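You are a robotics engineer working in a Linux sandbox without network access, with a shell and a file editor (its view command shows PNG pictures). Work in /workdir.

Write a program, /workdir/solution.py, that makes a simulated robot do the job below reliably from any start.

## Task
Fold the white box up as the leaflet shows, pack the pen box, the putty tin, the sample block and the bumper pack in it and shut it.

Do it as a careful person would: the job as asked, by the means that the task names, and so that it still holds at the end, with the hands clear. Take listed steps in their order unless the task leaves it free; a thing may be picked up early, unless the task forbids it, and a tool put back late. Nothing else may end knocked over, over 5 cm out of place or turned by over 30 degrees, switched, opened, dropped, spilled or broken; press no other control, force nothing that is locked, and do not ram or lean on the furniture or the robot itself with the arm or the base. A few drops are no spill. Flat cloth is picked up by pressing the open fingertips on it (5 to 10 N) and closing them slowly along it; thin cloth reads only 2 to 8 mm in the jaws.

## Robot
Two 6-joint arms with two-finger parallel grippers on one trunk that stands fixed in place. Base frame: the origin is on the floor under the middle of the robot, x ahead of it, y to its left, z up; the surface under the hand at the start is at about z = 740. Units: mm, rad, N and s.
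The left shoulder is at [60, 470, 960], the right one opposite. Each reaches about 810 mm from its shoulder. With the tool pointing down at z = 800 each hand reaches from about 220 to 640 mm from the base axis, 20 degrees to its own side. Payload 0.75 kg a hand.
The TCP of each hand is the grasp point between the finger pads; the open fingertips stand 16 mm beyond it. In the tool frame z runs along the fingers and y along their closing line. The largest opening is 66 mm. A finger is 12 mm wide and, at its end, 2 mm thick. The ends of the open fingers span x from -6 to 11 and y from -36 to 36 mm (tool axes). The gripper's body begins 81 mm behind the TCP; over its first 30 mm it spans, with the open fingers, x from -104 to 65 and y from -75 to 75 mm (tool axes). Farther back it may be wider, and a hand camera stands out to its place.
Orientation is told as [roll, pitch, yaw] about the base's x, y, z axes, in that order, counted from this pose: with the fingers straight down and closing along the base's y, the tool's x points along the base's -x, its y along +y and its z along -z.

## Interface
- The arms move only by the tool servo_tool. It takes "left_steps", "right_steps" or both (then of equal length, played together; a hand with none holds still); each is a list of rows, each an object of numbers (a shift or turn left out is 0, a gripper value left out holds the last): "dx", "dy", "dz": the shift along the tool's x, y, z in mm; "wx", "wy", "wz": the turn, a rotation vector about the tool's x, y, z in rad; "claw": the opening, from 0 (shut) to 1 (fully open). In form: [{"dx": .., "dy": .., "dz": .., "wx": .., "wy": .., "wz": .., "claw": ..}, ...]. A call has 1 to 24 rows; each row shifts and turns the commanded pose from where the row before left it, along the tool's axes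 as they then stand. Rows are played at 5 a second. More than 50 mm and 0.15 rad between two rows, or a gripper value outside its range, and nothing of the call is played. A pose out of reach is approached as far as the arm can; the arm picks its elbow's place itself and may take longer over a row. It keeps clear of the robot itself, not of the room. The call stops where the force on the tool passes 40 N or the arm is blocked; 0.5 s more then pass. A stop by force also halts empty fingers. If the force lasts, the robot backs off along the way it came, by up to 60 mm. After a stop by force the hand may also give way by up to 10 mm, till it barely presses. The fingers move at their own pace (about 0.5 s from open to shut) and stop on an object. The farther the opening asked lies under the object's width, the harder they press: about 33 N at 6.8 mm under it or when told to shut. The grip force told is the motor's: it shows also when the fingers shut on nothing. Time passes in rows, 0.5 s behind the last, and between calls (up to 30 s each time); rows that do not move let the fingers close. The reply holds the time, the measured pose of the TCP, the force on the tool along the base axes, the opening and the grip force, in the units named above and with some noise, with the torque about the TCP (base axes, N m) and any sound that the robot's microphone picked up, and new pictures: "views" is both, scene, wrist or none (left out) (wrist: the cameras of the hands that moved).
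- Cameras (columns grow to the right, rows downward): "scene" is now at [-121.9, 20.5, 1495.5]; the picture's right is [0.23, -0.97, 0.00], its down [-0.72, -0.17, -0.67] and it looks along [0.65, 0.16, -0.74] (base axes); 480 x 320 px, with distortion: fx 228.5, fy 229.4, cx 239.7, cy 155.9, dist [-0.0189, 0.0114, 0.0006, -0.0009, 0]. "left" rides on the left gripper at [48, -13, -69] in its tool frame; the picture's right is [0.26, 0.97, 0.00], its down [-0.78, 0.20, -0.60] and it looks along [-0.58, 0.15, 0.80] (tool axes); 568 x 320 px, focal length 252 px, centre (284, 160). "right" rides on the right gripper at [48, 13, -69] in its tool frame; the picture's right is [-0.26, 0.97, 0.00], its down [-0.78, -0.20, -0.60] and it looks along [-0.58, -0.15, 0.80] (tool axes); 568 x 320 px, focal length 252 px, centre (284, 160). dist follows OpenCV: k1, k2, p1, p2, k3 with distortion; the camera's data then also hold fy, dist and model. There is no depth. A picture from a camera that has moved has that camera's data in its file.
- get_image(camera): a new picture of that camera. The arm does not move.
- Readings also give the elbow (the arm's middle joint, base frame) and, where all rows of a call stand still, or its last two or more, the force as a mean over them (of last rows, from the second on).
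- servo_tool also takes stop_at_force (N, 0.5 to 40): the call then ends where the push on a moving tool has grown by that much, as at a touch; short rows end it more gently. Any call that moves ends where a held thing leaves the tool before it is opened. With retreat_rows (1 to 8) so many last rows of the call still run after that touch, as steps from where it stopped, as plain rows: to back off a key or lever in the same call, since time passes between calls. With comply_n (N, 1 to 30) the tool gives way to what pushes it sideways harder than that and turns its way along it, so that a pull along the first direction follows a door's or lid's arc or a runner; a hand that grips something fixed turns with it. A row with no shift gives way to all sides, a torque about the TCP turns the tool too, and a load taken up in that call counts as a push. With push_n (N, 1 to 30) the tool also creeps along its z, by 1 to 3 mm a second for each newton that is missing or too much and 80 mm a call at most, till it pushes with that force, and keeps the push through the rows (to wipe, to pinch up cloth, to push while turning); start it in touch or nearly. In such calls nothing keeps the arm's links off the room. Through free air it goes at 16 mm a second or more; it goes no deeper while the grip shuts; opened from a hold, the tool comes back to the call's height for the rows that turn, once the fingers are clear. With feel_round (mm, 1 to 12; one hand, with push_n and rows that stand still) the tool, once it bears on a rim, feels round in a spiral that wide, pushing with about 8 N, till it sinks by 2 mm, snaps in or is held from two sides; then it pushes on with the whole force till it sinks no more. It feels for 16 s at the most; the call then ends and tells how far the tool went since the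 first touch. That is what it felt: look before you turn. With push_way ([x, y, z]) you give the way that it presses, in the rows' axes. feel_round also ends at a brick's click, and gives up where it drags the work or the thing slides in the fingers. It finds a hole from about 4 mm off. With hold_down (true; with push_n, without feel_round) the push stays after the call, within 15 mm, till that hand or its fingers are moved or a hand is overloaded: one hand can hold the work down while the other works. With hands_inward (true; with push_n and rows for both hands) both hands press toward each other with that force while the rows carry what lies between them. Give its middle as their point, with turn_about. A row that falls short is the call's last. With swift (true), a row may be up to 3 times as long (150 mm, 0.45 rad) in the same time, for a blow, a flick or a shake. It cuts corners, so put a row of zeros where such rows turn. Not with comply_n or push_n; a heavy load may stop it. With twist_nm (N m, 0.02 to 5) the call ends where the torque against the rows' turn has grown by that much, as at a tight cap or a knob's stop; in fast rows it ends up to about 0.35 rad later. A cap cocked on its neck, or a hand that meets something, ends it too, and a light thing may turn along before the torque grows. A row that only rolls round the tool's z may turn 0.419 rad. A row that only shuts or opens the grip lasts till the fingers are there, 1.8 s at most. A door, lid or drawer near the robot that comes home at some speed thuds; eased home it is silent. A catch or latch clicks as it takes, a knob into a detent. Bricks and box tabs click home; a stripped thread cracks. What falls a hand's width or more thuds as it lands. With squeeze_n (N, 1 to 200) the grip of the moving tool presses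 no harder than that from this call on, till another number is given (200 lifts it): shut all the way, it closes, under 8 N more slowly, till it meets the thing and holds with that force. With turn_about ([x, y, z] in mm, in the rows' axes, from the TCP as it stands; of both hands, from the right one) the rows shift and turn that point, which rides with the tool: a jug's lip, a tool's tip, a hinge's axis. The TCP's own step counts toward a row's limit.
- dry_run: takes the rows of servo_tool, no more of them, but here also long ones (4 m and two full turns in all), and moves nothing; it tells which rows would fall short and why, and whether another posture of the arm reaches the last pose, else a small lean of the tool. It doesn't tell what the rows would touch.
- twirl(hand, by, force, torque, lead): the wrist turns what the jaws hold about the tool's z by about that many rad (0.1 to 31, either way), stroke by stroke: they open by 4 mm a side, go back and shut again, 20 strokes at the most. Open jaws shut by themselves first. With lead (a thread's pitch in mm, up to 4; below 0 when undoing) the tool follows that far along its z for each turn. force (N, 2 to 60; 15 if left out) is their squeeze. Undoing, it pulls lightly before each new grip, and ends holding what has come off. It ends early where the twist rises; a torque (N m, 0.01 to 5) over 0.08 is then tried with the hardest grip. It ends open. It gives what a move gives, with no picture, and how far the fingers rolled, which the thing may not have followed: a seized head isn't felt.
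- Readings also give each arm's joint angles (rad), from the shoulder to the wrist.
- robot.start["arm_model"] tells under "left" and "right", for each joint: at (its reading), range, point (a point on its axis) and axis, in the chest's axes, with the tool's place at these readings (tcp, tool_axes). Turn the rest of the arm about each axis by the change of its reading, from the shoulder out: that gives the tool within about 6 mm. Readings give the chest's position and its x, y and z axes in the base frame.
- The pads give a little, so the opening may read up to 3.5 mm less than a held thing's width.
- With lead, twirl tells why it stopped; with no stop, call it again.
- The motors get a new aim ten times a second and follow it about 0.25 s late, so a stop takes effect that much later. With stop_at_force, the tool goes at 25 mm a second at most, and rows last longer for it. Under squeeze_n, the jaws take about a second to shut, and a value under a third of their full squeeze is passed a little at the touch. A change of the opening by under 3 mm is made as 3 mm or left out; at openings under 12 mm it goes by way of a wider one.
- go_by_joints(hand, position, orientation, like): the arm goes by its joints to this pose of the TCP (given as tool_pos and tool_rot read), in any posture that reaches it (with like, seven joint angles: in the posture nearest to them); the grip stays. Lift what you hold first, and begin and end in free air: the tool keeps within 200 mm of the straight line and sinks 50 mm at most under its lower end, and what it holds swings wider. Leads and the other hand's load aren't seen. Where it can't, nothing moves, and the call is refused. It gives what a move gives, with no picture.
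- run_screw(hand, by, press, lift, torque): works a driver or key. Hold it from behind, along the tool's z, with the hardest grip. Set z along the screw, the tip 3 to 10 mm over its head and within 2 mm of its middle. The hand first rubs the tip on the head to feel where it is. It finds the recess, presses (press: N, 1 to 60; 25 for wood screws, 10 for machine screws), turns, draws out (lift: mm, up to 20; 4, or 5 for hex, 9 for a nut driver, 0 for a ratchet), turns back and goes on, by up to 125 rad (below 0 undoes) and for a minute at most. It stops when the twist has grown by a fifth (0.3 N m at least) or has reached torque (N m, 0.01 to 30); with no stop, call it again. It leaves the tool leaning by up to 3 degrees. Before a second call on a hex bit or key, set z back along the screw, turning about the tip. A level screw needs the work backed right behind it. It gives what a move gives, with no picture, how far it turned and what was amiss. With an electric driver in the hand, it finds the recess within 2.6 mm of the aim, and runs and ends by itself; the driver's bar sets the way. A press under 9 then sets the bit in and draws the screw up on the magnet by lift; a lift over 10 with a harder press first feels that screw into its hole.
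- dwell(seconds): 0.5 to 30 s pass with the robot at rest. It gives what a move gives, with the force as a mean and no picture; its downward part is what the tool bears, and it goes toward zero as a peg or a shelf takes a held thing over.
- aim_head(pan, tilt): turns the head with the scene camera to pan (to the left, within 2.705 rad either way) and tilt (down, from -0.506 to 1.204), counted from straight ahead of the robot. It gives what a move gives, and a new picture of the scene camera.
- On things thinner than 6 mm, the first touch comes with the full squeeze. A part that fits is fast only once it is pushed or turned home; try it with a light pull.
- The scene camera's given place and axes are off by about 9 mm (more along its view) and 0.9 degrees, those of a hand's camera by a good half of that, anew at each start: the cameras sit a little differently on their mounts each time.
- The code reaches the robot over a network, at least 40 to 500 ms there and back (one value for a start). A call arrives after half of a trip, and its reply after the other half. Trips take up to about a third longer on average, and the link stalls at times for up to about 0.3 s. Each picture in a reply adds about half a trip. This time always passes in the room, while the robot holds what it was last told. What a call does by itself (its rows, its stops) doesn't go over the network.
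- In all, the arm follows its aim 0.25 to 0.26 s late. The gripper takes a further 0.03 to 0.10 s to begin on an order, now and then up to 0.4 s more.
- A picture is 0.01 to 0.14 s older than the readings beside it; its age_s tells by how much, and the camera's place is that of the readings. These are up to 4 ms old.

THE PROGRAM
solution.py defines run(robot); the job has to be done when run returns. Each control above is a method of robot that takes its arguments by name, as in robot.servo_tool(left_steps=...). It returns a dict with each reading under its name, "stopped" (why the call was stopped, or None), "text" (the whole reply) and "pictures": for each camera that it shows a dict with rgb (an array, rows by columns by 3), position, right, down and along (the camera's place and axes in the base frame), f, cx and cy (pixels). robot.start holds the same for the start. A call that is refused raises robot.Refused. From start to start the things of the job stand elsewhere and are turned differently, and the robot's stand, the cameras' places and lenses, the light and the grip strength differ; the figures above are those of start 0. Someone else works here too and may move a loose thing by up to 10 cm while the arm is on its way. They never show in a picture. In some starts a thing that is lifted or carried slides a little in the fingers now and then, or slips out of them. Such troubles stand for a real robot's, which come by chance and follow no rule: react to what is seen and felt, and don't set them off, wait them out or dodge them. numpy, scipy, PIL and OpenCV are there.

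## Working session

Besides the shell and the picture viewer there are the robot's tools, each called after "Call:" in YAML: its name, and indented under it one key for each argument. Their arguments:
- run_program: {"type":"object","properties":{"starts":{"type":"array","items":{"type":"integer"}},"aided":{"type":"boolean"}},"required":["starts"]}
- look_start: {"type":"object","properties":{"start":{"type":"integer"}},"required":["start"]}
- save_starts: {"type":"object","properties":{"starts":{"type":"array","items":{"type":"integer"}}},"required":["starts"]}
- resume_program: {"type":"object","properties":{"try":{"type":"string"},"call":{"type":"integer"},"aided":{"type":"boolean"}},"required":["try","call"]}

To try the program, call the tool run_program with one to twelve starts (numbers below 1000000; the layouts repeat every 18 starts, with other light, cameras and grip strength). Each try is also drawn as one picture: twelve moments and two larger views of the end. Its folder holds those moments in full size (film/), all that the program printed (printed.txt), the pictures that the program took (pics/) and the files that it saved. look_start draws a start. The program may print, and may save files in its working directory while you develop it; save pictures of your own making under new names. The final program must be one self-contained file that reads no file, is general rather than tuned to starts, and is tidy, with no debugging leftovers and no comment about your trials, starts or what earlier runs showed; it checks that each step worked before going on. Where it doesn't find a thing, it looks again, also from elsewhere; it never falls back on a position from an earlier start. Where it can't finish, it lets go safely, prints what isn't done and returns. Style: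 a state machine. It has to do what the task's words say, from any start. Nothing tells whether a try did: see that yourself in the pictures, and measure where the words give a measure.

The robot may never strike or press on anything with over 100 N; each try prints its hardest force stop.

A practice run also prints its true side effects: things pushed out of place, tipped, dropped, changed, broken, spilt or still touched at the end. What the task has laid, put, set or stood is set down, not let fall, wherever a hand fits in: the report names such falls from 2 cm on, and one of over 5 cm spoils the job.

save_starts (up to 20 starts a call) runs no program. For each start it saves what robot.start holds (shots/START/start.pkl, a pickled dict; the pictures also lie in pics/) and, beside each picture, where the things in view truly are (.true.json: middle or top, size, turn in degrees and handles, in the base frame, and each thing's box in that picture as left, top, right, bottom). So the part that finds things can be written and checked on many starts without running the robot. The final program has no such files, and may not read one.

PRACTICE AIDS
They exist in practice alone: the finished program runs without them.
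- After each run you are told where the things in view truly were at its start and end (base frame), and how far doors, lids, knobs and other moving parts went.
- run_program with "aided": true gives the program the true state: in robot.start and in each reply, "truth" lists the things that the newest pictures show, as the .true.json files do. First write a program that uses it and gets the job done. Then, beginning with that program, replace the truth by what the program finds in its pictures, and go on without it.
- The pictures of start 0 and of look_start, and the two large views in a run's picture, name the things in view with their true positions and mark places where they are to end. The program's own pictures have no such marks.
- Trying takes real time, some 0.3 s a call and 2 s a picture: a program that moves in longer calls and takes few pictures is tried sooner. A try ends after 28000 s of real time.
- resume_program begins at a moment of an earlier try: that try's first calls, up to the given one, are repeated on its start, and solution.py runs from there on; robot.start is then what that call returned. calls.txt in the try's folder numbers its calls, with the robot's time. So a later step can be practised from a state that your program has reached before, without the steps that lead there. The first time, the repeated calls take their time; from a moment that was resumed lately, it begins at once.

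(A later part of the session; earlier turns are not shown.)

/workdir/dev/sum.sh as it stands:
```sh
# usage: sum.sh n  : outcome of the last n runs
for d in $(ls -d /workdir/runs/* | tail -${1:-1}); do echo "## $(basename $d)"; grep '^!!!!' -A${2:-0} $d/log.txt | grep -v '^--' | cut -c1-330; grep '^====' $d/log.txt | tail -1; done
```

Call:
run_program:
  starts: [25,31,34,35,37,38,39,40,41,42,45,48]
  aided: true

```text
start 25: the program ran to its end; ended at 760 s after 340 calls; force stops 4, the hardest at 59 N; side effects: kit box is still touched; kit box inner is still touched; kit box left side is still touched; picture: runs/103_start25/film.png
truly, at the start (base frame, mm): white box middle [451.0, 83.0, 741.0], turned 4.0 degrees; pen box middle [373.0, 570.0, 750.0], turned -3.0 degrees; white box inside top [451.0, 85.0, 743.0], turned 4.0 degrees; putty tin middle [581.0, 472.0, 750.0], turned 105.0 degrees; sample block middle [383.0, -263.0, 749.0], turned 127.0 degrees; bumper pack middle [561.0, -231.0, 750.0], turned -160.0 degrees; white box left front ear middle [344.0, -47.0, 741.0], turned to -0.0 degrees (shut 90.0, open 0.0); white box left back ear middle [327.0, 195.0, 741.0], turned to 0.0 degrees (shut 90.0, open 0.0); white box left lid wing middle [329.0, 316.0, 741.0], turned to 0.0 degrees (shut 90.0, open 0.0); white box left side middle [335.0, 75.0, 741.0], turned to 0.0 degrees (shut 90.0, open 0.0); white box back wall middle [443.0, 204.0, 741.0], turned to -0.0 degrees (shut 90.0, open 0.0); white box lid middle [435.0, 320.0, 741.0], turned to 0.0 degrees (shut 90.0, open 0.0); white box front wall middle [459.0, -38.0, 741.0], turned to -0.0 degrees (shut 90.0, open 0.0); white box wall top middle [461.0, -66.0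, 741.0], turned to -0.0 degrees (shut 90.0, open 0.0); white box inner wall middle [463.0, -93.0, 741.0], turned to 0.0 degrees (shut 90.0, open 0.0); white box lid flap middle [428.0, 431.0, 741.0], turned to 0.0 degrees (shut 90.0, open 0.0)
truly, at the end (base frame, mm): white box middle [428.0, 14.0, 741.0], turned 3.0 degrees; pen box middle [373.0, 570.0, 750.0], turned -3.0 degrees; white box inside top [428.0, 16.0, 743.0], turned 3.0 degrees; sample block middle [384.0, -350.0, 749.0], turned -180.0 degrees; bumper pack middle [564.0, -324.0, 750.0], turned -180.0 degrees; white box inner wall middle [434.0, -100.0, 779.0], turned to 3.8 degrees (shut 90.0, open 0.0); white box left front ear middle [372.0, -83.0, 765.0], turned to 88.1 degrees (shut 90.0, open 0.0); white box left back ear middle [332.0, 130.0, 766.0], turned to 0.7 degrees (shut 90.0, open 0.0); white box front wall middle [434.0, -105.0, 752.0], turned to 25.8 degrees (shut 90.0, open 0.0); white box wall top middle [435.0, -124.0, 765.0], turned to 118.7 degrees (shut 90.0, open 0.0); white box left side middle [338.0, 9.0, 766.0], turned to 91.9 degrees (shut 90.0, open 0.0); white box back wall middle [422.0, 135.0, 741.0], turned to 0.0 degrees (shut 90.0, open 0.0); white box right front ear middle [507.0, -73.0, 776.0], turned to 93.7 degrees (shut 90.0, open 0.0); white box right side middle [529.0, 19.0, 764.0], turned to 66.8 degrees (shut 90.0, open 0.0); white box left lid wing middle [309.0, 249.0, 742.0], turned to 0.0 degrees (shut 90.0, open 0.0); white box right back ear middle [523.0, 140.0, 764.0], turned to 0.2 degrees (shut 90.0, open 0.0)
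truly, parts that move: white box left front ear turns from 90 (shut) to 0 (open) degrees: -0 at the start, -0.2 to 119.1 on the way, 88.1 at the end; white box left back ear turns from 90 (shut) to 0 (open) degrees: 0 at the start, 0 to 0.7 on the way, 0.7 at the end; white box left lid wing turns from 90 (shut) to 0 (open) degrees: 0 at the start, 0 to 0 on the way, 0 at the end; white box left side turns from 90 (shut) to 0 (open) degrees: 0 at the start, 0 to 121.1 on the way, 91.9 at the end; white box back wall turns from 90 (shut) to 0 (open) degrees: -0 at the start, -0.4 to 13.1 on the way, 0 at the end; white box lid turns from 90 (shut) to 0 (open) degrees: 0 at the start, -0.1 to 0.6 on the way, -0 at the end; white box front wall turns from 90 (shut) to 0 (open) degrees: -0 at the start, -0 to 47.8 on the way, 25.8 at the end; white box wall top turns from 90 (shut) to 0 (open) degrees: -0 at the start, -0 to 118.7 on the way, 118.7 at the end

start 31: the program ran to its end; ended at 1360 s after 661 calls; force stops 0; side effects: none; picture: runs/103_start31/film.png
truly, at the start (base frame, mm): white box middle [512.0, -27.0, 741.0], turned 0.0 degrees; pen box middle [464.0, 468.0, 750.0], turned 90.0 degrees; white box inside top [512.0, -25.0, 743.0], turned 0.0 degrees; putty tin middle [306.0, 292.0, 750.0], turned -92.0 degrees; sample block middle [514.0, -333.0, 749.0], turned 109.0 degrees; bumper pack middle [314.0, -377.0, 750.0], turned 151.0 degrees; white box left lid wing middle [406.0, 214.0, 741.0], turned to 0.0 degrees (shut 90.0, open 0.0); white box left back ear middle [396.0, 94.0, 741.0], turned to 0.0 degrees (shut 90.0, open 0.0); white box lid middle [512.0, 210.0, 741.0], turned to 0.0 degrees (shut 90.0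, open 0.0); white box back wall middle [512.0, 94.0, 741.0], turned to -0.0 degrees (shut 90.0, open 0.0); white box left side middle [396.0, -27.0, 741.0], turned to 0.0 degrees (shut 90.0, open 0.0); white box lid flap middle [512.0, 322.0, 741.0], turned to 0.0 degrees (shut 90.0, open 0.0); white box right lid wing middle [618.0, 213.0, 741.0], turned to 0.0 degrees (shut 90.0, open 0.0); white box right back ear middle [628.0, 94.0, 741.0], turned to 0.0 degrees (shut 90.0, open 0.0); white box left front ear middle [395.0, -149.0, 741.0], turned to -0.0 degrees (shut 90.0, open 0.0); white box right side middle [628.0, -27.0, 741.0], turned to 0.0 degrees (shut 90.0, open 0.0)
truly, at the end (base frame, mm): white box wall top middle [410.0, -111.0, 790.0], turned to 91.4 degrees (shut 90.0, open 0.0)
truly, parts that move: white box left lid wing turns from 90 (shut) to 0 (open) degrees: 0 at the start, 0 to 157.6 on the way, 92.3 at the end; white box left back ear turns from 90 (shut) to 0 (open) degrees: 0 at the start, -0.1 to 166.7 on the way, 90 at the end; white box lid turns from 90 (shut) to 0 (open) degrees: 0 at the start, 0 to 92.5 on the way, 92.5 at the end; white box back wall turns from 90 (shut) to 0 (open) degrees: -0 at the start, -0.4 to 90.9 on the way, 88.1 at the end; white box left side turns from 90 (shut) to 0 (open) degrees: 0 at the start, 0 to 122.5 on the way, 89.3 at the end; white box lid flap turns from 90 (shut) to 0 (open) degrees: 0 at the start, 0 to 121 on the way, 87.3 at the end; white box right lid wing turns from 90 (shut) to 0 (open) degrees: 0 at the start, 0 to 165.1 on the way, 96.7 at the end; white box right back ear turns from 90 (shut) to 0 (open) degrees: 0 at the start, 0 to 172 on the way, 90 at the end

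start 34: the program ran to its end; ended at 482 s after 248 calls; force stops 0; side effects: kit box right side is still touched; picture: runs/103_start34/film.png
truly, at the start (base frame, mm): white box middle [389.0, 0.0, 741.0], turned 31.0 degrees; pen box middle [522.0, 295.0, 750.0], turned -153.0 degrees; white box inside top [388.0, 2.0, 743.0], turned 31.0 degrees; putty tin middle [367.0, 456.0, 750.0], turned -143.0 degrees; sample block middle [384.0, -389.0, 749.0], turned 162.0 degrees; bumper pack middle [279.0, -236.0, 750.0], turned 111.0 degrees; white box right lid wing middle [357.0, 261.0, 741.0], turned to 0.0 degrees (shut 90.0, open 0.0); white box right back ear middle [427.0, 163.0, 741.0], turned to 0.0 degrees (shut 90.0, open 0.0); white box lid middle [267.0, 204.0, 741.0], turned to 0.0 degrees (shut 90.0, open 0.0); white box left front ear middle [352.0, -164.0, 741.0], turned to -0.0 degrees (shut 90.0, open 0.0); white box left side middle [289.0, -59.0, 741.0], turned to 0.0 degrees (shut 90.0, open 0.0); white box back wall middle [327.0, 104.0, 741.0], turned to -0.0 degrees (shut 90.0, open 0.0); white box front wall middle [451.0, -104.0, 741.0], turned to -0.0 degrees (shut 90.0, open 0.0); white box wall top middle [465.0, -128.0, 741.0], turned to -0.0 degrees (shut 90.0, open 0.0); white box inner wall middle [479.0, -151.0, 741.0], turned to 0.0 degrees (shut 90.0, open 0.0); white box lid flap middle [210.0, 300.0, 741.0], turned to 0.0 degrees (shut 90.0, open 0.0)
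truly, at the end (base frame, mm): white box middle [420.0, 43.0, 742.0], turned 30.0 degrees; pen box middle [588.0, 367.0, 750.0], turned -180.0 degrees; white box inside top [419.0, 44.0, 743.0], turned 30.0 degrees; putty tin middle [388.0, 490.0, 750.0], turned -22.0 degrees; sample block middle [384.0, -389.0, 749.0], turned 162.0 degrees; bumper pack middle [505.0, -348.0, 750.0], turned 180.0 degrees; white box right side middle [520.0, 101.0, 741.0], turned to -0.0 degrees (shut 90.0, open 0.0); white box right front ear middle [581.0, -5.0, 742.0], turned to 0.4 degrees (shut 90.0, open 0.0); white box front wall middle [480.0, -62.0, 742.0], turned to 0.6 degrees (shut 90.0, open 0.0); white box right back ear middle [459.0, 205.0, 742.0], turned to 0.2 degrees (shut 90.0, open 0.0); white box wall top middle [494.0, -86.0, 742.0], turned to -0.1 degrees (shut 90.0, open 0.0); white box left side middle [319.0, -16.0, 743.0], turned to 2.8 degrees (shut 90.0, open 0.0); white box inner wall middle [508.0, -110.0, 742.0], turned to -0.1 degrees (shut 90.0, open 0.0); white box left front ear middle [381.0, -122.0, 743.0], turned to -0.2 degrees (shut 90.0, open 0.0); white box back wall middle [359.0, 148.0, 742.0], turned to 0.4 degrees (shut 90.0, open 0.0); white box left back ear middle [259.0, 89.0, 743.0], turned to -0.2 degrees (shut 90.0, open 0.0)
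truly, parts that move: white box right lid wing turns from 90 (shut) to 0 (open) degrees: 0 at the start, 0 to 1.1 on the way, 0.9 at the end; white box right back ear turns from 90 (shut) to 0 (open) degrees: 0 at the start, 0 to 0.2 on the way, 0.2 at the end; white box lid turns from 90 (shut) to 0 (open) degrees: 0 at the start, -0.3 to 0.1 on the way, -0.3 at the end; white box left front ear turns from 90 (shut) to 0 (open) degrees: -0 at the start, -0.2 to 0.1 on the way, -0.2 at the end; white box left side turns from 90 (shut) to 0 (open) degrees: 0 at the start, 0 to 3.2 on the way, 2.8 at the end; white box back wall turns from 90 (shut) to 0 (open) degrees: -0 at the start, -0 to 0.5 on the way, 0.4 at the end; white box front wall turns from 90 (shut) to 0 (open) degrees: -0 at the start, -0 to 0.6 on the way, 0.6 at the end; white box wall top turns from 90 (shut) to 0 (open) degrees: -0 at the start, -0.1 to -0 on the way, -0.1 at the end

start 35: the program ran to its end; ended at 1386 s after 626 calls; force stops 0; side effects: none; picture: runs/103_start35/film.png
truly, at the start (base frame, mm): white box middle [452.0, -35.0, 741.0], turned 23.0 degrees; pen box middle [369.0, 474.0, 750.0], turned -138.0 degrees; white box inside top [451.0, -33.0, 743.0], turned 23.0 degrees; putty tin middle [271.0, 317.0, 750.0], turned 105.0 degrees; sample block middle [528.0, -301.0, 749.0], turned 167.0 degrees; bumper pack middle [398.0, -324.0, 750.0], turned -65.0 degrees; white box left front ear middle [392.0, -193.0, 741.0], turned to -0.0 degrees (shut 90.0, open 0.0); white box left side middle [345.0, -79.0, 741.0], turned to 0.0 degrees (shut 90.0, open 0.0); white box front wall middle [499.0, -147.0, 741.0], turned to -0.0 degrees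 (shut 90.0, open 0.0); white box wall top middle [509.0, -173.0, 741.0], turned to 0.0 degrees (shut 90.0, open 0.0); white box inner wall middle [520.0, -198.0, 741.0], turned to 0.0 degrees (shut 90.0, open 0.0); white box left lid wing middle [262.0, 146.0, 741.0], turned to 0.0 degrees (shut 90.0, open 0.0); white box left back ear middle [299.0, 32.0, 741.0], turned to 0.0 degrees (shut 90.0, open 0.0); white box lid middle [361.0, 184.0, 741.0], turned to 0.0 degrees (shut 90.0, open 0.0); white box back wall middle [406.0, 77.0, 741.0], turned to -0.0 degrees (shut 90.0, open 0.0); white box lid flap middle [318.0, 287.0, 741.0], turned to -0.0 degrees (shut 90.0, open 0.0)
truly, at the end (base frame, mm): white box wall top middle [405.0, -110.0, 790.0], turned to 90.9 degrees (shut 90.0, open 0.0)
truly, parts that move: white box left front ear turns from 90 (shut) to 0 (open) degrees: -0 at the start, -0.1 to 119.4 on the way, 89.6 at the end; white box left side turns from 90 (shut) to 0 (open) degrees: 0 at the start, 0 to 121 on the way, 89.9 at the end; white box front wall turns from 90 (shut) to 0 (open) degrees: -0 at the start, -0 to 90.5 on the way, 89.4 at the end; white box wall top turns from 90 (shut) to 0 (open) degrees: 0 at the start, 0 to 98.3 on the way, 90.9 at the end; white box inner wall turns from 90 (shut) to 0 (open) degrees: 0 at the start, 0 to 109.3 on the way, 88.3 at the end; white box left lid wing turns from 90 (shut) to 0 (open) degrees: 0 at the start, 0 to 159.9 on the way, 94 at the end; white box left back ear turns from 90 (shut) to 0 (open) degrees: 0 at the start, -0.3 to 166.2 on the way, 90.1 at the end; white box lid turns from 90 (shut) to 0 (open) degrees: 0 at the start, 0 to 92.6 on the way, 92.6 at the end

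start 37: the program ran to its end; ended at 880 s after 453 calls; force stops 0; side effects: kit box is still touched; picture: runs/103_start37/film.png
truly, at the start (base frame, mm): white box middle [420.0, 46.0, 741.0], turned -162.0 degrees; pen box middle [524.0, 368.0, 750.0], turned 130.0 degrees; white box inside top [421.0, 45.0, 743.0], turned -162.0 degrees; putty tin middle [338.0, 470.0, 750.0], turned -164.0 degrees; sample block middle [397.0, -369.0, 749.0], turned 94.0 degrees; bumper pack middle [302.0, -355.0, 750.0], turned 57.0 degrees; white box right back ear middle [346.0, -104.0, 741.0], turned to 0.0 degrees (shut 90.0, open 0.0); white box right side middle [309.0, 11.0, 741.0], turned to 0.0 degrees (shut 90.0, open 0.0); white box back wall middle [457.0, -69.0, 741.0], turned to -0.0 degrees (shut 90.0, open 0.0); white box right lid wing middle [391.0, -215.0, 741.0], turned to 0.0 degrees (shut 90.0, open 0.0); white box inner wall middle [367.0, 215.0, 741.0], turned to 0.0 degrees (shut 90.0, open 0.0); white box wall top middle [375.0, 188.0, 741.0], turned to -0.0 degrees (shut 90.0, open 0.0); white box front wall middle [384.0, 162.0, 741.0], turned to -0.0 degrees (shut 90.0, open 0.0); white box lid middle [492.0, -180.0, 741.0], turned to 0.0 degrees (shut 90.0, open 0.0); white box right front ear middle [273.0, 128.0, 741.0], turned to -0.0 degrees (shut 90.0, open 0.0); white box left front ear middle [494.0, 198.0, 741.0], turned to -0.0 degrees (shut 90.0, open 0.0)
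truly, at the end (base frame, mm): white box middle [413.0, 14.0, 741.0], turned 178.0 degrees; pen box middle [524.0, 368.0, 750.0], turned 130.0 degrees; white box inside top [412.0, 12.0, 743.0], turned 178.0 degrees; putty tin middle [338.0, 470.0, 750.0], turned -164.0 degrees; sample block middle [407.0, -488.0, 749.0], turned 180.0 degrees; bumper pack middle [528.0, -425.0, 750.0], turned 0.0 degrees; white box inner wall middle [415.0, 104.0, 766.0], turned to 88.3 degrees (shut 90.0, open 0.0); white box front wall middle [415.0, 111.0, 766.0], turned to 89.4 degrees (shut 90.0, open 0.0); white box wall top middle [415.0, 108.0, 790.0], turned to 90.9 degrees (shut 90.0, open 0.0); white box right side middle [321.0, 17.0, 766.0], turned to 89.2 degrees (shut 90.0, open 0.0); white box left side middle [504.0, 11.0, 766.0], turned to 89.2 degrees (shut 90.0, open 0.0); white box right back ear middle [345.0, -72.0, 766.0], turned to 101.1 degrees (shut 90.0, open 0.0); white box left back ear middle [475.0, -76.0, 766.0], turned to 101.1 degrees (shut 90.0, open 0.0); white box back wall middle [409.0, -107.0, 741.0], turned to 0.0 degrees (shut 90.0, open 0.0); white box lid flap middle [402.0, -335.0, 742.0], turned to 0.8 degrees (shut 90.0, open 0.0); white box lid middle [405.0, -223.0, 741.0], turned to -0.0 degrees (shut 90.0, open 0.0)
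truly, parts that move: white box right back ear turns from 90 (shut) to 0 (open) degrees: 0 at the start, -0.3 to 172 on the way, 101.1 at the end; white box right side turns from 90 (shut) to 0 (open) degrees: 0 at the start, 0 to 121.3 on the way, 89.2 at the end; white box back wall turns from 90 (shut) to 0 (open) degrees: -0 at the start, -0.3 to 13.4 on the way, 0 at the end; white box right lid wing turns from 90 (shut) to 0 (open) degrees: 0 at the start, 0 to 0 on the way, 0 at the end; white box inner wall turns from 90 (shut) to 0 (open) degrees: 0 at the start, 0 to 107.9 on the way, 88.3 at the end; white box wall top turns from 90 (shut) to 0 (open) degrees: -0 at the start, -0.1 to 113.5 on the way, 90.9 at the end; white box front wall turns from 90 (shut) to 0 (open) degrees: -0 at the start, -0 to 90.5 on the way, 89.4 at the end; white box lid turns from 90 (shut) to 0 (open) degrees: 0 at the start, 0 to 2.3 on the way, -0 at the end

start 38: the program ran to its end; ended at 1561 s after 812 calls; force stops 0; side effects: none; picture: runs/103_start38/film.png
truly, at the start (base frame, mm): white box middle [461.0, -139.0, 741.0], turned 22.0 degrees; pen box middle [647.0, 262.0, 750.0], turned 110.0 degrees; white box inside top [460.0, -137.0, 743.0], turned 22.0 degrees; putty tin middle [333.0, 274.0, 750.0], turned -8.0 degrees; sample block middle [372.0, -375.0, 749.0], turned 166.0 degrees; bumper pack middle [532.0, -437.0, 750.0], turned 135.0 degrees; white box lid middle [373.0, 82.0, 741.0], turned to 0.0 degrees (shut 90.0, open 0.0); white box left lid wing middle [273.0, 46.0, 741.0], turned to 0.0 degrees (shut 90.0, open 0.0); white box back wall middle [416.0, -26.0, 741.0], turned to -0.0 degrees (shut 90.0, open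 0.0); white box lid flap middle [332.0, 186.0, 741.0], turned to 0.0 degrees (shut 90.0, open 0.0); white box left back ear middle [308.0, -69.0, 741.0], turned to 0.0 degrees (shut 90.0, open 0.0); white box right lid wing middle [471.0, 124.0, 741.0], turned to 0.0 degrees (shut 90.0, open 0.0); white box right back ear middle [524.0, 16.0, 741.0], turned to 0.0 degrees (shut 90.0, open 0.0); white box left side middle [352.0, -181.0, 741.0], turned to 0.0 degrees (shut 90.0, open 0.0); white box left front ear middle [398.0, -295.0, 741.0], turned to -0.0 degrees (shut 90.0, open 0.0); white box right side middle [569.0, -96.0, 741.0], turned to 0.0 degrees (shut 90.0, open 0.0)
truly, at the end (base frame, mm): white box back wall middle [415.0, 89.0, 766.0], turned to 87.3 degrees (shut 90.0, open 0.0); white box wall top middle [414.0, -103.0, 790.0], turned to 91.1 degrees (shut 90.0, open 0.0); white box lid flap middle [414.0, -94.0, 776.0], turned to 88.3 degrees (shut 90.0, open 0.0); white box inner wall middle [414.0, -99.0, 766.0], turned to 88.0 degrees (shut 90.0, open 0.0); white box front wall middle [414.0, -106.0, 766.0], turned to 89.4 degrees (shut 90.0, open 0.0); white box lid middle [415.0, -2.0, 793.0], turned to 91.0 degrees (shut 90.0, open 0.0); white box left lid wing middle [329.0, -5.0, 774.0], turned to 93.8 degrees (shut 90.0, open 0.0); white box right side middle [506.0, -10.0, 766.0], turned to 89.3 degrees (shut 90.0, open 0.0); white box left side middle [323.0, -9.0, 766.0], turned to 89.3 degrees (shut 90.0, open 0.0); leaflet middle [824.0, 44.0, 873.0], turned -99.0 degrees
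truly, parts that move: white box lid turns from 90 (shut) to 0 (open) degrees: 0 at the start, 0 to 91 on the way, 91 at the end; white box left lid wing turns from 90 (shut) to 0 (open) degrees: 0 at the start, 0 to 160.2 on the way, 93.8 at the end; white box back wall turns from 90 (shut) to 0 (open) degrees: -0 at the start, -1.6 to 90.9 on the way, 87.3 at the end; white box lid flap turns from 90 (shut) to 0 (open) degrees: 0 at the start, 0 to 118.9 on the way, 88.3 at the end; white box left back ear turns from 90 (shut) to 0 (open) degrees: 0 at the start, -0.4 to 172 on the way, 89.8 at the end; white box right lid wing turns from 90 (shut) to 0 (open) degrees: 0 at the start, 0 to 164.9 on the way, 96.8 at the end; white box right back ear turns from 90 (shut) to 0 (open) degrees: 0 at the start, 0 to 172 on the way, 89.6 at the end; white box left side turns from 90 (shut) to 0 (open) degrees: 0 at the start, 0 to 121.9 on the way, 89.3 at the end

start 39: the program ran to its end; ended at 1305 s after 621 calls; force stops 0; side effects: none; picture: runs/103_start39/film.png
truly, at the start (base frame, mm): white box middle [463.0, -21.0, 741.0], turned 3.0 degrees; pen box middle [423.0, 545.0, 750.0], turned 126.0 degrees; white box inside top [463.0, -20.0, 743.0], turned 3.0 degrees; putty tin middle [298.0, 387.0, 750.0], turned 30.0 degrees; sample block middle [692.0, -318.0, 749.0], turned 151.0 degrees; bumper pack middle [443.0, -331.0, 750.0], turned -142.0 degrees; white box left lid wing middle [343.0, 213.0, 741.0], turned to 0.0 degrees (shut 90.0, open 0.0); white box lid middle [449.0, 216.0, 741.0], turned to 0.0 degrees (shut 90.0, open 0.0); white box left back ear middle [340.0, 93.0, 741.0], turned to 0.0 degrees (shut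 90.0, open 0.0); white box back wall middle [456.0, 100.0, 741.0], turned to -0.0 degrees (shut 90.0, open 0.0); white box left front ear middle [354.0, -150.0, 741.0], turned to -0.0 degrees (shut 90.0, open 0.0); white box lid flap middle [443.0, 327.0, 741.0], turned to 0.0 degrees (shut 90.0, open 0.0); white box left side middle [347.0, -28.0, 741.0], turned to 0.0 degrees (shut 90.0, open 0.0); white box right lid wing middle [555.0, 225.0, 741.0], turned to 0.0 degrees (shut 90.0, open 0.0); white box front wall middle [470.0, -142.0, 741.0], turned to -0.0 degrees (shut 90.0, open 0.0); white box wall top middle [471.0, -170.0, 741.0], turned to -0.0 degrees (shut 90.0, open 0.0)
truly, at the end (base frame, mm): white box wall top middle [414.0, -117.0, 790.0], turned to 90.9 degrees (shut 90.0, open 0.0); white box front wall middle [414.0, -120.0, 766.0], turned to 89.4 degrees (shut 90.0, open 0.0)
truly, parts that move: white box left lid wing turns from 90 (shut) to 0 (open) degrees: 0 at the start, 0 to 157.4 on the way, 92.5 at the end; white box lid turns from 90 (shut) to 0 (open) degrees: 0 at the start, 0 to 92.5 on the way, 92.5 at the end; white box left back ear turns from 90 (shut) to 0 (open) degrees: 0 at the start, -0.3 to 172 on the way, 90 at the end; white box back wall turns from 90 (shut) to 0 (open) degrees: -0 at the start, -0.4 to 91 on the way, 88.5 at the end; white box left front ear turns from 90 (shut) to 0 (open) degrees: -0 at the start, -0.4 to 123.9 on the way, 89.6 at the end; white box lid flap turns from 90 (shut) to 0 (open) degrees: 0 at the start, 0 to 120.7 on the way, 87.4 at the end; white box left side turns from 90 (shut) to 0 (open) degrees: 0 at the start, -0.1 to 122.3 on the way, 89.9 at the end; white box right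 lid wing turns from 90 (shut) to 0 (open) degrees: 0 at the start, 0 to 166 on the way, 97.5 at the end

start 40: the program ran to its end; ended at 1678 s after 700 calls; force stops 0; side effects: none; picture: runs/103_start40/film.png
truly, at the start (base frame, mm): white box middle [449.0, -6.0, 741.0], turned 16.0 degrees; pen box middle [472.0, 529.0, 750.0], turned -97.0 degrees; white box inside top [448.0, -4.0, 743.0], turned 16.0 degrees; putty tin middle [318.0, 403.0, 750.0], turned 50.0 degrees; sample block middle [463.0, -379.0, 749.0], turned 149.0 degrees; bumper pack middle [350.0, -279.0, 750.0], turned 130.0 degrees; white box lid middle [382.0, 221.0, 741.0], turned to 0.0 degrees (shut 90.0, open 0.0); white box left front ear middle [372.0, -156.0, 741.0], turned to -0.0 degrees (shut 90.0, open 0.0); white box back wall middle [414.0, 110.0, 741.0], turned to -0.0 degrees (shut 90.0, open 0.0); white box left lid wing middle [279.0, 195.0, 741.0], turned to 0.0 degrees (shut 90.0, open 0.0); white box front wall middle [483.0, -122.0, 741.0], turned to -0.0 degrees (shut 90.0, open 0.0); white box wall top middle [491.0, -149.0, 741.0], turned to -0.0 degrees (shut 90.0, open 0.0); white box inner wall middle [499.0, -175.0, 741.0], turned to 0.0 degrees (shut 90.0, open 0.0); white box right lid wing middle [483.0, 255.0, 741.0], turned to 0.0 degrees (shut 90.0, open 0.0); white box left back ear middle [303.0, 77.0, 741.0], turned to 0.0 degrees (shut 90.0, open 0.0); white box lid flap middle [350.0, 328.0, 741.0], turned to 0.0 degrees (shut 90.0, open 0.0)
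truly, at the end (base frame, mm): white box wall top middle [413.0, -108.0, 790.0], turned to 91.2 degrees (shut 90.0, open 0.0)
truly, parts that move: white box lid turns from 90 (shut) to 0 (open) degrees: 0 at the start, 0 to 92.9 on the way, 92.9 at the end; white box left front ear turns from 90 (shut) to 0 (open) degrees: -0 at the start, -0.5 to 122.7 on the way, 89.6 at the end; white box back wall turns from 90 (shut) to 0 (open) degrees: -0 at the start, -1.1 to 90.9 on the way, 87.7 at the end; white box left lid wing turns from 90 (shut) to 0 (open) degrees: 0 at the start, -0.1 to 158.6 on the way, 93.4 at the end; white box front wall turns from 90 (shut) to 0 (open) degrees: -0 at the start, -0 to 90.5 on the way, 89.4 at the end; white box wall top turns from 90 (shut) to 0 (open) degrees: -0 at the start, -0.1 to 108.9 on the way, 91.2 at the end; white box inner wall turns from 90 (shut) to 0 (open) degrees: 0 at the start, 0 to 103.9 on the way, 87.9 at the end; white box right lid wing turns from 90 (shut) to 0 (open) degrees: 0 at the start, 0 to 166.3 on the way, 98.1 at the end

start 41: the program ran to its end; ended at 1255 s after 663 calls; force stops 0; side effects: none; picture: runs/103_start41/film.png
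truly, at the start (base frame, mm): white box middle [433.0, -83.0, 741.0], turned 19.0 degrees; pen box middle [385.0, 372.0, 750.0], turned -86.0 degrees; white box inside top [432.0, -81.0, 743.0], turned 19.0 degrees; putty tin middle [459.0, 350.0, 750.0], turned 170.0 degrees; sample block middle [629.0, -355.0, 749.0], turned 134.0 degrees; bumper pack middle [492.0, -410.0, 750.0], turned -17.0 degrees; white box lid middle [357.0, 142.0, 741.0], turned to 0.0 degrees (shut 90.0, open 0.0); white box left front ear middle [362.0, -236.0, 741.0], turned to -0.0 degrees (shut 90.0, open 0.0); white box back wall middle [394.0, 32.0, 741.0], turned to -0.0 degrees (shut 90.0, open 0.0); white box left lid wing middle [255.0, 111.0, 741.0], turned to 0.0 degrees (shut 90.0, open 0.0); white box left side middle [323.0, -120.0, 741.0], turned to 0.0 degrees (shut 90.0, open 0.0); white box front wall middle [472.0, -198.0, 741.0], turned to -0.0 degrees (shut 90.0, open 0.0); white box left back ear middle [284.0, -6.0, 741.0], turned to 0.0 degrees (shut 90.0, open 0.0); white box wall top middle [481.0, -224.0, 741.0], turned to -0.0 degrees (shut 90.0, open 0.0); white box right lid wing middle [456.0, 179.0, 741.0], turned to 0.0 degrees (shut 90.0, open 0.0); white box inner wall middle [490.0, -250.0, 741.0], turned to 0.0 degrees (shut 90.0, open 0.0)
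truly, at the end (base frame, mm): white box wall top middle [412.0, -106.0, 791.0], turned to 90.4 degrees (shut 90.0, open 0.0)
truly, parts that move: white box lid turns from 90 (shut) to 0 (open) degrees: 0 at the start, -0.3 to 92.7 on the way, 92.7 at the end; white box left front ear turns from 90 (shut) to 0 (open) degrees: -0 at the start, -0.6 to 121.5 on the way, 89.6 at the end; white box back wall turns from 90 (shut) to 0 (open) degrees: -0 at the start, -0.4 to 90.7 on the way, 87.6 at the end; white box left lid wing turns from 90 (shut) to 0 (open) degrees: 0 at the start, -0.1 to 160.3 on the way, 93.9 at the end; white box left side turns from 90 (shut) to 0 (open) degrees: 0 at the start, 0 to 120.7 on the way, 89.2 at the end; white box front wall turns from 90 (shut) to 0 (open) degrees: -0 at the start, -0 to 90.5 on the way, 89.4 at the end; white box left back ear turns from 90 (shut) to 0 (open) degrees: 0 at the start, -0.4 to 161.5 on the way, 90 at the end; white box wall top turns from 90 (shut) to 0 (open) degrees: -0 at the start, -0.1 to 107.5 on the way, 90.4 at the end

start 42: the program ran to its end; ended at 401 s after 194 calls; force stops 0; side effects: none; picture: runs/103_start42/film.png
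truly, at the start (base frame, mm): white box middle [422.0, -147.0, 741.0], turned -15.0 degrees; pen box middle [421.0, 336.0, 750.0], turned -68.0 degrees; white box inside top [422.0, -146.0, 743.0], turned -15.0 degrees; putty tin middle [565.0, 374.0, 750.0], turned -80.0 degrees; sample block middle [498.0, -498.0, 749.0], turned -15.0 degrees; bumper pack middle [593.0, -427.0, 750.0], turned 138.0 degrees; white box front wall middle [391.0, -265.0, 741.0], turned to -0.0 degrees (shut 90.0, open 0.0); white box wall top middle [384.0, -292.0, 741.0], turned to -0.0 degrees (shut 90.0, open 0.0); white box left lid wing middle [380.0, 112.0, 741.0], turned to 0.0 degrees (shut 90.0, open 0.0); white box inner wall middle [377.0, -318.0, 741.0], turned to 0.0 degrees (shut 90.0, open 0.0); white box left back ear middle [340.0, -1.0, 741.0], turned to 0.0 degrees (shut 90.0, open 0.0); white box left front ear middle [279.0, -236.0, 741.0], turned to -0.0 degrees (shut 90.0, open 0.0); white box left side middle [309.0, -118.0, 741.0], turned to 0.0 degrees (shut 90.0, open 0.0); white box right front ear middle [503.0, -295.0, 741.0], turned to -0.0 degrees (shut 90.0, open 0.0); white box right side middle [534.0, -176.0, 741.0], turned to 0.0 degrees (shut 90.0, open 0.0); white box lid middle [482.0, 82.0, 741.0], turned to 0.0 degrees (shut 90.0, open 0.0)
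truly, at the end (base frame, mm): white box middle [422.0, -147.0, 741.0], turned -15.0 degrees; pen box middle [421.0, 336.0, 750.0], turned -68.0 degrees; white box inside top [422.0, -146.0, 743.0], turned -15.0 degrees; putty tin middle [565.0, 374.0, 750.0], turned -80.0 degrees; sample block middle [498.0, -498.0, 749.0], turned -15.0 degrees; bumper pack middle [593.0, -427.0, 750.0], turned 138.0 degrees; white box left front ear middle [279.0, -236.0, 741.0], turned to -0.0 degrees (shut 90.0, open 0.0); white box inner wall middle [377.0, -318.0, 741.0], turned to 0.0 degrees (shut 90.0, open 0.0); white box wall top middle [384.0, -292.0, 741.0], turned to -0.0 degrees (shut 90.0, open 0.0); white box front wall middle [391.0, -265.0, 741.0], turned to -0.0 degrees (shut 90.0, open 0.0); white box left side middle [309.0, -118.0, 741.0], turned to 0.0 degrees (shut 90.0, open 0.0); white box right front ear middle [503.0, -295.0, 741.0], turned to -0.0 degrees (shut 90.0, open 0.0); white box right side middle [534.0, -176.0, 741.0], turned to 0.0 degrees (shut 90.0, open 0.0); white box left back ear middle [340.0, -1.0, 741.0], turned to 0.0 degrees (shut 90.0, open 0.0); white box back wall middle [452.0, -30.0, 741.0], turned to -0.0 degrees (shut 90.0, open 0.0); white box lid flap middle [510.0, 190.0, 741.0], turned to 0.0 degrees (shut 90.0, open 0.0)
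truly, parts that move: white box front wall turns from 90 (shut) to 0 (open) degrees: -0 at the start, -0 to -0 on the way, -0 at the end; white box wall top turns from 90 (shut) to 0 (open) degrees: -0 at the start, -0 to -0 on the way, -0 at the end; white box left lid wing turns from 90 (shut) to 0 (open) degrees: 0 at the start, 0 to 0 on the way, 0 at the end; white box inner wall turns from 90 (shut) to 0 (open) degrees: 0 at the start, 0 to 0 on the way, 0 at the end; white box left back ear turns from 90 (shut) to 0 (open) degrees: 0 at the start, 0 to 0 on the way, 0 at the end; white box left front ear turns from 90 (shut) to 0 (open) degrees: -0 at the start, -0 to -0 on the way, -0 at the end; white box left side turns from 90 (shut) to 0 (open) degrees: 0 at the start, 0 to 0 on the way, 0 at the end; white box right front ear turns from 90 (shut) to 0 (open) degrees: -0 at the start, -0 to -0 on the way, -0 at the end

start 45: the program ran to its end; ended at 759 s after 344 calls; force stops 1, the hardest at 40 N; side effects: none; picture: runs/103_start45/film.png
truly, at the start (base frame, mm): white box middle [303.0, 1.0, 741.0], turned 6.0 degrees; pen box middle [560.0, 328.0, 750.0], turned 63.0 degrees; white box inside top [303.0, 3.0, 743.0], turned 6.0 degrees; putty tin middle [245.0, 461.0, 750.0], turned -171.0 degrees; sample block middle [448.0, -364.0, 749.0], turned -102.0 degrees; bumper pack middle [300.0, -299.0, 750.0], turned -162.0 degrees; white box right back ear middle [407.0, 132.0, 741.0], turned to 0.0 degrees (shut 90.0, open 0.0); white box right lid wing middle [386.0, 251.0, 741.0], turned to 0.0 degrees (shut 90.0, open 0.0); white box back wall middle [292.0, 122.0, 741.0], turned to -0.0 degrees (shut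 90.0, open 0.0); white box lid middle [280.0, 237.0, 741.0], turned to 0.0 degrees (shut 90.0, open 0.0); white box wall top middle [318.0, -147.0, 741.0], turned to -0.0 degrees (shut 90.0, open 0.0); white box inner wall middle [320.0, -175.0, 741.0], turned to 0.0 degrees (shut 90.0, open 0.0); white box front wall middle [315.0, -120.0, 741.0], turned to -0.0 degrees (shut 90.0, open 0.0); white box right side middle [419.0, 12.0, 741.0], turned to 0.0 degrees (shut 90.0, open 0.0); white box lid flap middle [270.0, 348.0, 741.0], turned to 0.0 degrees (shut 90.0, open 0.0); white box right front ear middle [431.0, -110.0, 741.0], turned to -0.0 degrees (shut 90.0, open 0.0)
truly, at the end (base frame, mm): white box middle [407.0, -20.0, 742.0], turned -1.0 degrees; pen box middle [611.0, 384.0, 750.0], turned 0.0 degrees; white box inside top [407.0, -19.0, 743.0], turned -1.0 degrees; putty tin middle [245.0, 461.0, 750.0], turned -171.0 degrees; sample block middle [448.0, -364.0, 749.0], turned -102.0 degrees; bumper pack middle [300.0, -299.0, 750.0], turned -162.0 degrees; white box left side middle [303.0, -20.0, 763.0], turned to 59.5 degrees (shut 90.0, open 0.0); white box left front ear middle [326.0, -124.0, 776.0], turned to 67.7 degrees (shut 90.0, open 0.0); white box front wall middle [406.0, -141.0, 749.0], turned to 17.6 degrees (shut 90.0, open 0.0); white box inner wall middle [406.0, -173.0, 786.0], turned to 1.2 degrees (shut 90.0, open 0.0); white box wall top middle [406.0, -165.0, 760.0], turned to 53.8 degrees (shut 90.0, open 0.0); white box back wall middle [408.0, 101.0, 742.0], turned to 0.0 degrees (shut 90.0, open 0.0); white box right front ear middle [485.0, -126.0, 776.0], turned to 67.4 degrees (shut 90.0, open 0.0); white box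 right side middle [510.0, -21.0, 763.0], turned to 62.1 degrees (shut 90.0, open 0.0); white box left lid wing middle [303.0, 221.0, 742.0], turned to 0.2 degrees (shut 90.0, open 0.0); white box right back ear middle [511.0, 99.0, 763.0], turned to 0.0 degrees (shut 90.0, open 0.0)
truly, parts that move: white box right back ear turns from 90 (shut) to 0 (open) degrees: 0 at the start, 0 to 0.1 on the way, 0 at the end; white box right lid wing turns from 90 (shut) to 0 (open) degrees: 0 at the start, 0 to 1.4 on the way, 1.3 at the end; white box back wall turns from 90 (shut) to 0 (open) degrees: -0 at the start, -1.5 to 11.8 on the way, 0 at the end; white box lid turns from 90 (shut) to 0 (open) degrees: 0 at the start, -0.1 to 0 on the way, -0 at the end; white box wall top turns from 90 (shut) to 0 (open) degrees: -0 at the start, -0 to 101.5 on the way, 53.8 at the end; white box inner wall turns from 90 (shut) to 0 (open) degrees: 0 at the start, -5.7 to 9.8 on the way, 1.2 at the end; white box front wall turns from 90 (shut) to 0 (open) degrees: -0 at the start, -0 to 36.9 on the way, 17.6 at the end; white box right side turns from 90 (shut) to 0 (open) degrees: 0 at the start, 0 to 115.2 on the way, 62.1 at the end

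start 48: the program ran to its end; ended at 1236 s after 645 calls; force stops 0; side effects: none; picture: runs/103_start48/film.png
truly, at the start (base frame, mm): white box middle [281.0, 20.0, 741.0], turned 15.0 degrees; pen box middle [430.0, 476.0, 750.0], turned 39.0 degrees; white box inside top [281.0, 22.0, 743.0], turned 15.0 degrees; putty tin middle [442.0, 291.0, 750.0], turned 21.0 degrees; sample block middle [306.0, -234.0, 749.0], turned -4.0 degrees; bumper pack middle [337.0, -336.0, 750.0], turned 129.0 degrees; white box front wall middle [312.0, -97.0, 741.0], turned to -0.0 degrees (shut 90.0, open 0.0); white box wall top middle [319.0, -124.0, 741.0], turned to -0.0 degrees (shut 90.0, open 0.0); white box inner wall middle [327.0, -150.0, 741.0], turned to 0.0 degrees (shut 90.0, open 0.0); white box right front ear middle [425.0, -69.0, 741.0], turned to -0.0 degrees (shut 90.0, open 0.0); white box right side middle [394.0, 50.0, 741.0], turned to 0.0 degrees (shut 90.0, open 0.0); white box right lid wing middle [323.0, 280.0, 741.0], turned to 0.0 degrees (shut 90.0, open 0.0); white box right back ear middle [363.0, 167.0, 741.0], turned to 0.0 degrees (shut 90.0, open 0.0); white box lid middle [221.0, 250.0, 741.0], turned to -0.0 degrees (shut 90.0, open 0.0); white box back wall middle [250.0, 137.0, 741.0], turned to -0.0 degrees (shut 90.0, open 0.0); white box lid flap middle [192.0, 357.0, 741.0], turned to 0.0 degrees (shut 90.0, open 0.0)
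truly, at the end (base frame, mm): white box wall top middle [400.0, -108.0, 791.0], turned to 90.1 degrees (shut 90.0, open 0.0)
truly, parts that move: white box front wall turns from 90 (shut) to 0 (open) degrees: -0 at the start, -0 to 90.6 on the way, 89.4 at the end; white box wall top turns from 90 (shut) to 0 (open) degrees: -0 at the start, -0.1 to 100.2 on the way, 90.1 at the end; white box inner wall turns from 90 (shut) to 0 (open) degrees: 0 at the start, 0 to 108.2 on the way, 89.1 at the end; white box right front ear turns from 90 (shut) to 0 (open) degrees: -0 at the start, -0 to 120 on the way, 89.6 at the end; white box right side turns from 90 (shut) to 0 (open) degrees: 0 at the start, 0 to 115.8 on the way, 89.3 at the end; white box right lid wing turns from 90 (shut) to 0 (open) degrees: 0 at the start, 0 to 164.5 on the way, 96.3 at the end; white box right back ear turns from 90 (shut) to 0 (open) degrees: 0 at the start, 0 to 172 on the way, 90 at the end; white box lid turns from 90 (shut) to 0 (open) degrees: -0 at the start, -0 to 92.6 on the way, 92.6 at the end
```

```bash
cd /workdir; bash dev/sum.sh 12 | cut -c1-250
```

```text
## 103_start25
!!!! roll_front 224 Stopped('stopped in row 2 (left hand): the force on the tool passed its limit at 40 N (the readings are from after the stop); the commanded pose is now the measured one') ['roll_front:1766', 'press:397', 'follow:383'] ns=91 fs=68 
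!!!! roll_front 255 Stopped('stopped in row 7 (left hand): the force on the tool passed its limit at 59 N (the readings are from after the stop); the commanded pose is now the measured one') ['roll_front:1765', 'follow:383', 'play:368'] ns=85 fs=68 n
!!!! roll_front 298 Stopped('stopped in row 7 (left hand): the force on the tool passed its limit at 46 N (the readings are from after the stop); the commanded pose is now the measured one') ['roll_front:1765', 'follow:383', 'play:368'] ns=77 fs=68 n
!!!! roll_front 337 Stopped('stopped in row 5 (right hand): the force on the tool passed its limit at 44 N (the readings are from after the stop); the commanded pose is now the measured one') ['roll_front:1768', 'follow:383', 'play:368'] ns=92 fs=67 
==== roll_front call 205 t 454 ns=66 fs=68 nfe=69 ffe=72 front=18 rim=59 B=(416,-14,y1,t0)
## 103_start31
!!!! raise_back 344 Trouble("the lid doesn't come off the table") ['raise_back:1871', 'require:35'] ns=89 fs=89 nfe=90 ffe=90 nbe=97 fbe=101 front=89 rim=91 inner=88 B=(414,-8,y1,t0)
==== end call 661 t 1360 ns=89 fs=89 nfe=90 ffe=90 nbe=90 fbe=90 nw=92 fw=97 front=89 rim=91 inner=88 back=88 lid=92 flap=87 B=(411,-18,y0,t0)
## 103_start34
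!!!! raise_near_side 132 Trouble('the near side is not in the jaws') ['raise_near_side:1648', 'pinch:1398', 'require:35'] B=(419,34,y31,t0)
!!!! raise_near_side 169 Trouble('the near side is not in the jaws') ['raise_near_side:1648', 'pinch:1398', 'require:35'] B=(420,36,y31,t0)
!!!! raise_near_side 207 Trouble('the near side is not in the jaws') ['raise_near_side:1648', 'pinch:1398', 'require:35'] ns=3 B=(420,39,y31,t0)
!!!! raise_near_side 245 Trouble('the near side is not in the jaws') ['raise_near_side:1648', 'pinch:1398', 'require:35'] ns=3 B=(420,43,y30,t0)
==== raise_near_side+++ call 226 t 445 ns=3 B=(420,39,y31,t0)
## 103_start35
==== end call 626 t 1386 ns=90 fs=89 nfe=90 ffe=90 nbe=90 fbe=90 nw=94 fw=98 front=89 rim=91 inner=88 back=88 lid=93 flap=87 B=(406,-17,y0,t0)
## 103_start37
!!!! clear_table 77 Slipped('stopped in row 6 (right hand): the held thing left the tool; the commanded pose is now the measured one') ['clear_table:2148', 'carry:2083', 'follow:383'] B=(420,46,y-162,t0)
!!!! raise_back 349 Trouble("the lid doesn't come off the table") ['raise_back:1871', 'require:35'] fs=89 ns=89 ffe=90 nfe=90 fbe=101 nbe=101 front=89 rim=91 inner=88 B=(413,14,y178,t0)
!!!! raise_back 382 Trouble("the lid doesn't come off the table") ['raise_back:1871', 'require:35'] fs=89 ns=89 ffe=90 nfe=90 fbe=101 nbe=101 front=89 rim=91 inner=88 B=(413,14,y178,t0)
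!!!! raise_back 416 Trouble("the lid doesn't come off the table") ['raise_back:1871', 'require:35'] fs=89 ns=89 ffe=90 nfe=90 fbe=101 nbe=101 front=89 rim=91 inner=88 B=(413,14,y178,t0)
!!!! raise_back 450 Trouble("the lid doesn't come off the table") ['raise_back:1871', 'require:35'] fs=89 ns=89 ffe=90 nfe=90 fbe=101 nbe=101 front=89 rim=91 inner=88 B=(413,14,y178,t0)
==== raise_back call 336 t 650 fs=89 ns=89 ffe=90 nfe=90 fbe=101 nbe=101 front=89 rim=91 inner=88 B=(413,14,y178,t0)
## 103_start38
!!!! pack 527 Trouble('the pen box is not where it was seen') ['pack:2180', 'carry:2076', 'take_up:2050'] ns=89 fs=89 nfe=90 ffe=90 nbe=101 fbe=101 nw=94 fw=97 front=89 rim=91 inner=88 back=26 lid=9 flap=59 B=(413,-8,y1,t0)
!!!! shut_lid 657 Trouble('the flap is not behind the front wall') ['shut_lid:1981', 'require:35'] ns=89 fs=89 nfe=90 ffe=90 nbe=90 fbe=90 nw=94 fw=97 front=89 rim=91 inner=88 back=87 lid=84 flap=91 B=(414,-9,y0,t0)
!!!! shut_lid 709 Trouble('the flap is not behind the front wall') ['shut_lid:1981', 'require:35'] ns=89 fs=89 nfe=90 ffe=90 nbe=90 fbe=90 nw=94 fw=97 front=89 rim=91 inner=88 back=87 lid=88 flap=90 B=(415,-9,y0,t0)
!!!! shut_lid 759 Trouble('the flap is not behind the front wall') ['shut_lid:1981', 'require:35'] ns=89 fs=89 nfe=90 ffe=90 nbe=90 fbe=90 nw=94 fw=97 front=89 rim=91 inner=88 back=87 lid=90 flap=89 B=(415,-9,y0,t0)
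!!!! shut_lid 809 Trouble('the flap is not behind the front wall') ['shut_lid:1981', 'require:35'] ns=89 fs=89 nfe=90 ffe=90 nbe=90 fbe=90 nw=94 fw=97 front=89 rim=91 inner=88 back=87 lid=91 flap=88 B=(415,-9,y0,t0)
==== shut_lid+++ call 776 t 1513 ns=89 fs=89 nfe=90 ffe=90 nbe=90 fbe=90 nw=94 fw=97 front=89 rim=91 inner=88 back=87 lid=90 flap=89 B=(415,-9,y0,t0)
## 103_start39
==== end call 621 t 1305 ns=90 fs=89 nfe=90 ffe=90 nbe=90 fbe=90 nw=92 fw=98 front=89 rim=91 inner=88 back=88 lid=92 flap=87 B=(413,-23,y1,t0)
## 103_start40
!!!! pack 507 Trouble('the bumper pack is not in the jaws') ['pack:2180', 'carry:2076', 'take_up:2067'] ns=89 fs=89 nfe=90 ffe=90 nbe=97 fbe=102 nw=94 fw=98 front=89 rim=91 inner=88 back=28 lid=6 flap=61 B=(414,-10,y1,t0)
!!!! pack 538 Slipped('stopped in row 6 (right hand): the held thing left the tool; the commanded pose is now the measured one') ['pack:2180', 'carry:2076', 'take_up:2070'] ns=89 fs=89 nfe=90 ffe=90 nbe=97 fbe=102 nw=94 fw=98 front=89 rim=91 inner=88
==== end call 700 t 1678 ns=89 fs=89 nfe=90 ffe=90 nbe=90 fbe=90 nw=93 fw=98 front=89 rim=91 inner=88 back=88 lid=93 flap=87 B=(414,-15,y-1,t0)
## 103_start41
!!!! pack 479 Slipped('stopped in row 6 (right hand): the held thing left the tool; the commanded pose is now the measured one') ['pack:2180', 'carry:2076', 'take_up:2070'] ns=89 fs=89 nfe=90 ffe=90 nbe=94 fbe=101 nw=94 fw=98 front=89 rim=90 inner=89
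==== end call 663 t 1255 ns=89 fs=89 nfe=90 ffe=90 nbe=90 fbe=90 nw=94 fw=98 front=89 rim=90 inner=89 back=88 lid=93 flap=87 B=(414,-12,y-1,t0)
## 103_start42
!!!! survey 40 Refused('it found no way there; nothing moved') ['survey:2108', 'travel:1194', 'anchor:349'] B=(422,-147,y-15,t0)
!!!! survey 89 Refused('it found no way there; nothing moved') ['survey:2108', 'travel:1194', 'anchor:349'] B=(422,-147,y-15,t0)
!!!! survey 138 Refused('it found no way there; nothing moved') ['survey:2108', 'travel:1194', 'anchor:349'] B=(422,-147,y-15,t0)
!!!! survey 187 Refused('it found no way there; nothing moved') ['survey:2108', 'travel:1194', 'anchor:349'] B=(422,-147,y-15,t0)
==== survey++ call 147 t 317 B=(422,-147,y-15,t0)
## 103_start45
!!!! crease_rim 186 Trouble("the right hand can't reach") ['crease_rim:1722', 'work:389', 'follow:377'] ns=64 fs=62 nfe=68 ffe=67 front=12 rim=94 inner=10 B=(406,-14,y0,t0)
!!!! crease_rim 238 Stopped('stopped in row 5 (left hand): the force on the tool passed its limit at 40 N (the readings are from after the stop); the commanded pose is now the measured one') ['crease_rim:1720', 'follow:383', 'play:368'] ns=60 fs=62 n
!!!! crease_rim 296 Trouble("the right hand can't reach") ['crease_rim:1722', 'work:389', 'follow:377'] ns=59 fs=62 nfe=68 ffe=68 front=6 rim=102 inner=9 B=(408,12,y3,t0)
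!!!! crease_rim 341 Trouble('the near side is not in the jaws') ['crease_rim:1706', 'grip_wall:1392', 'pinch:1398'] ns=60 fs=62 nfe=68 ffe=67 front=18 rim=54 B=(407,-20,y-1,t0)
==== crease_rim+++ call 336 t 747 ns=60 fs=62 nfe=68 ffe=67 front=18 rim=54 B=(407,-21,y-1,t0)
## 103_start48
==== end call 645 t 1236 ns=89 fs=89 nfe=90 ffe=90 nbe=90 fbe=90 nw=93 fw=96 front=89 rim=90 inner=89 back=88 lid=93 flap=87 B=(403,-14,y-2,t0)
```

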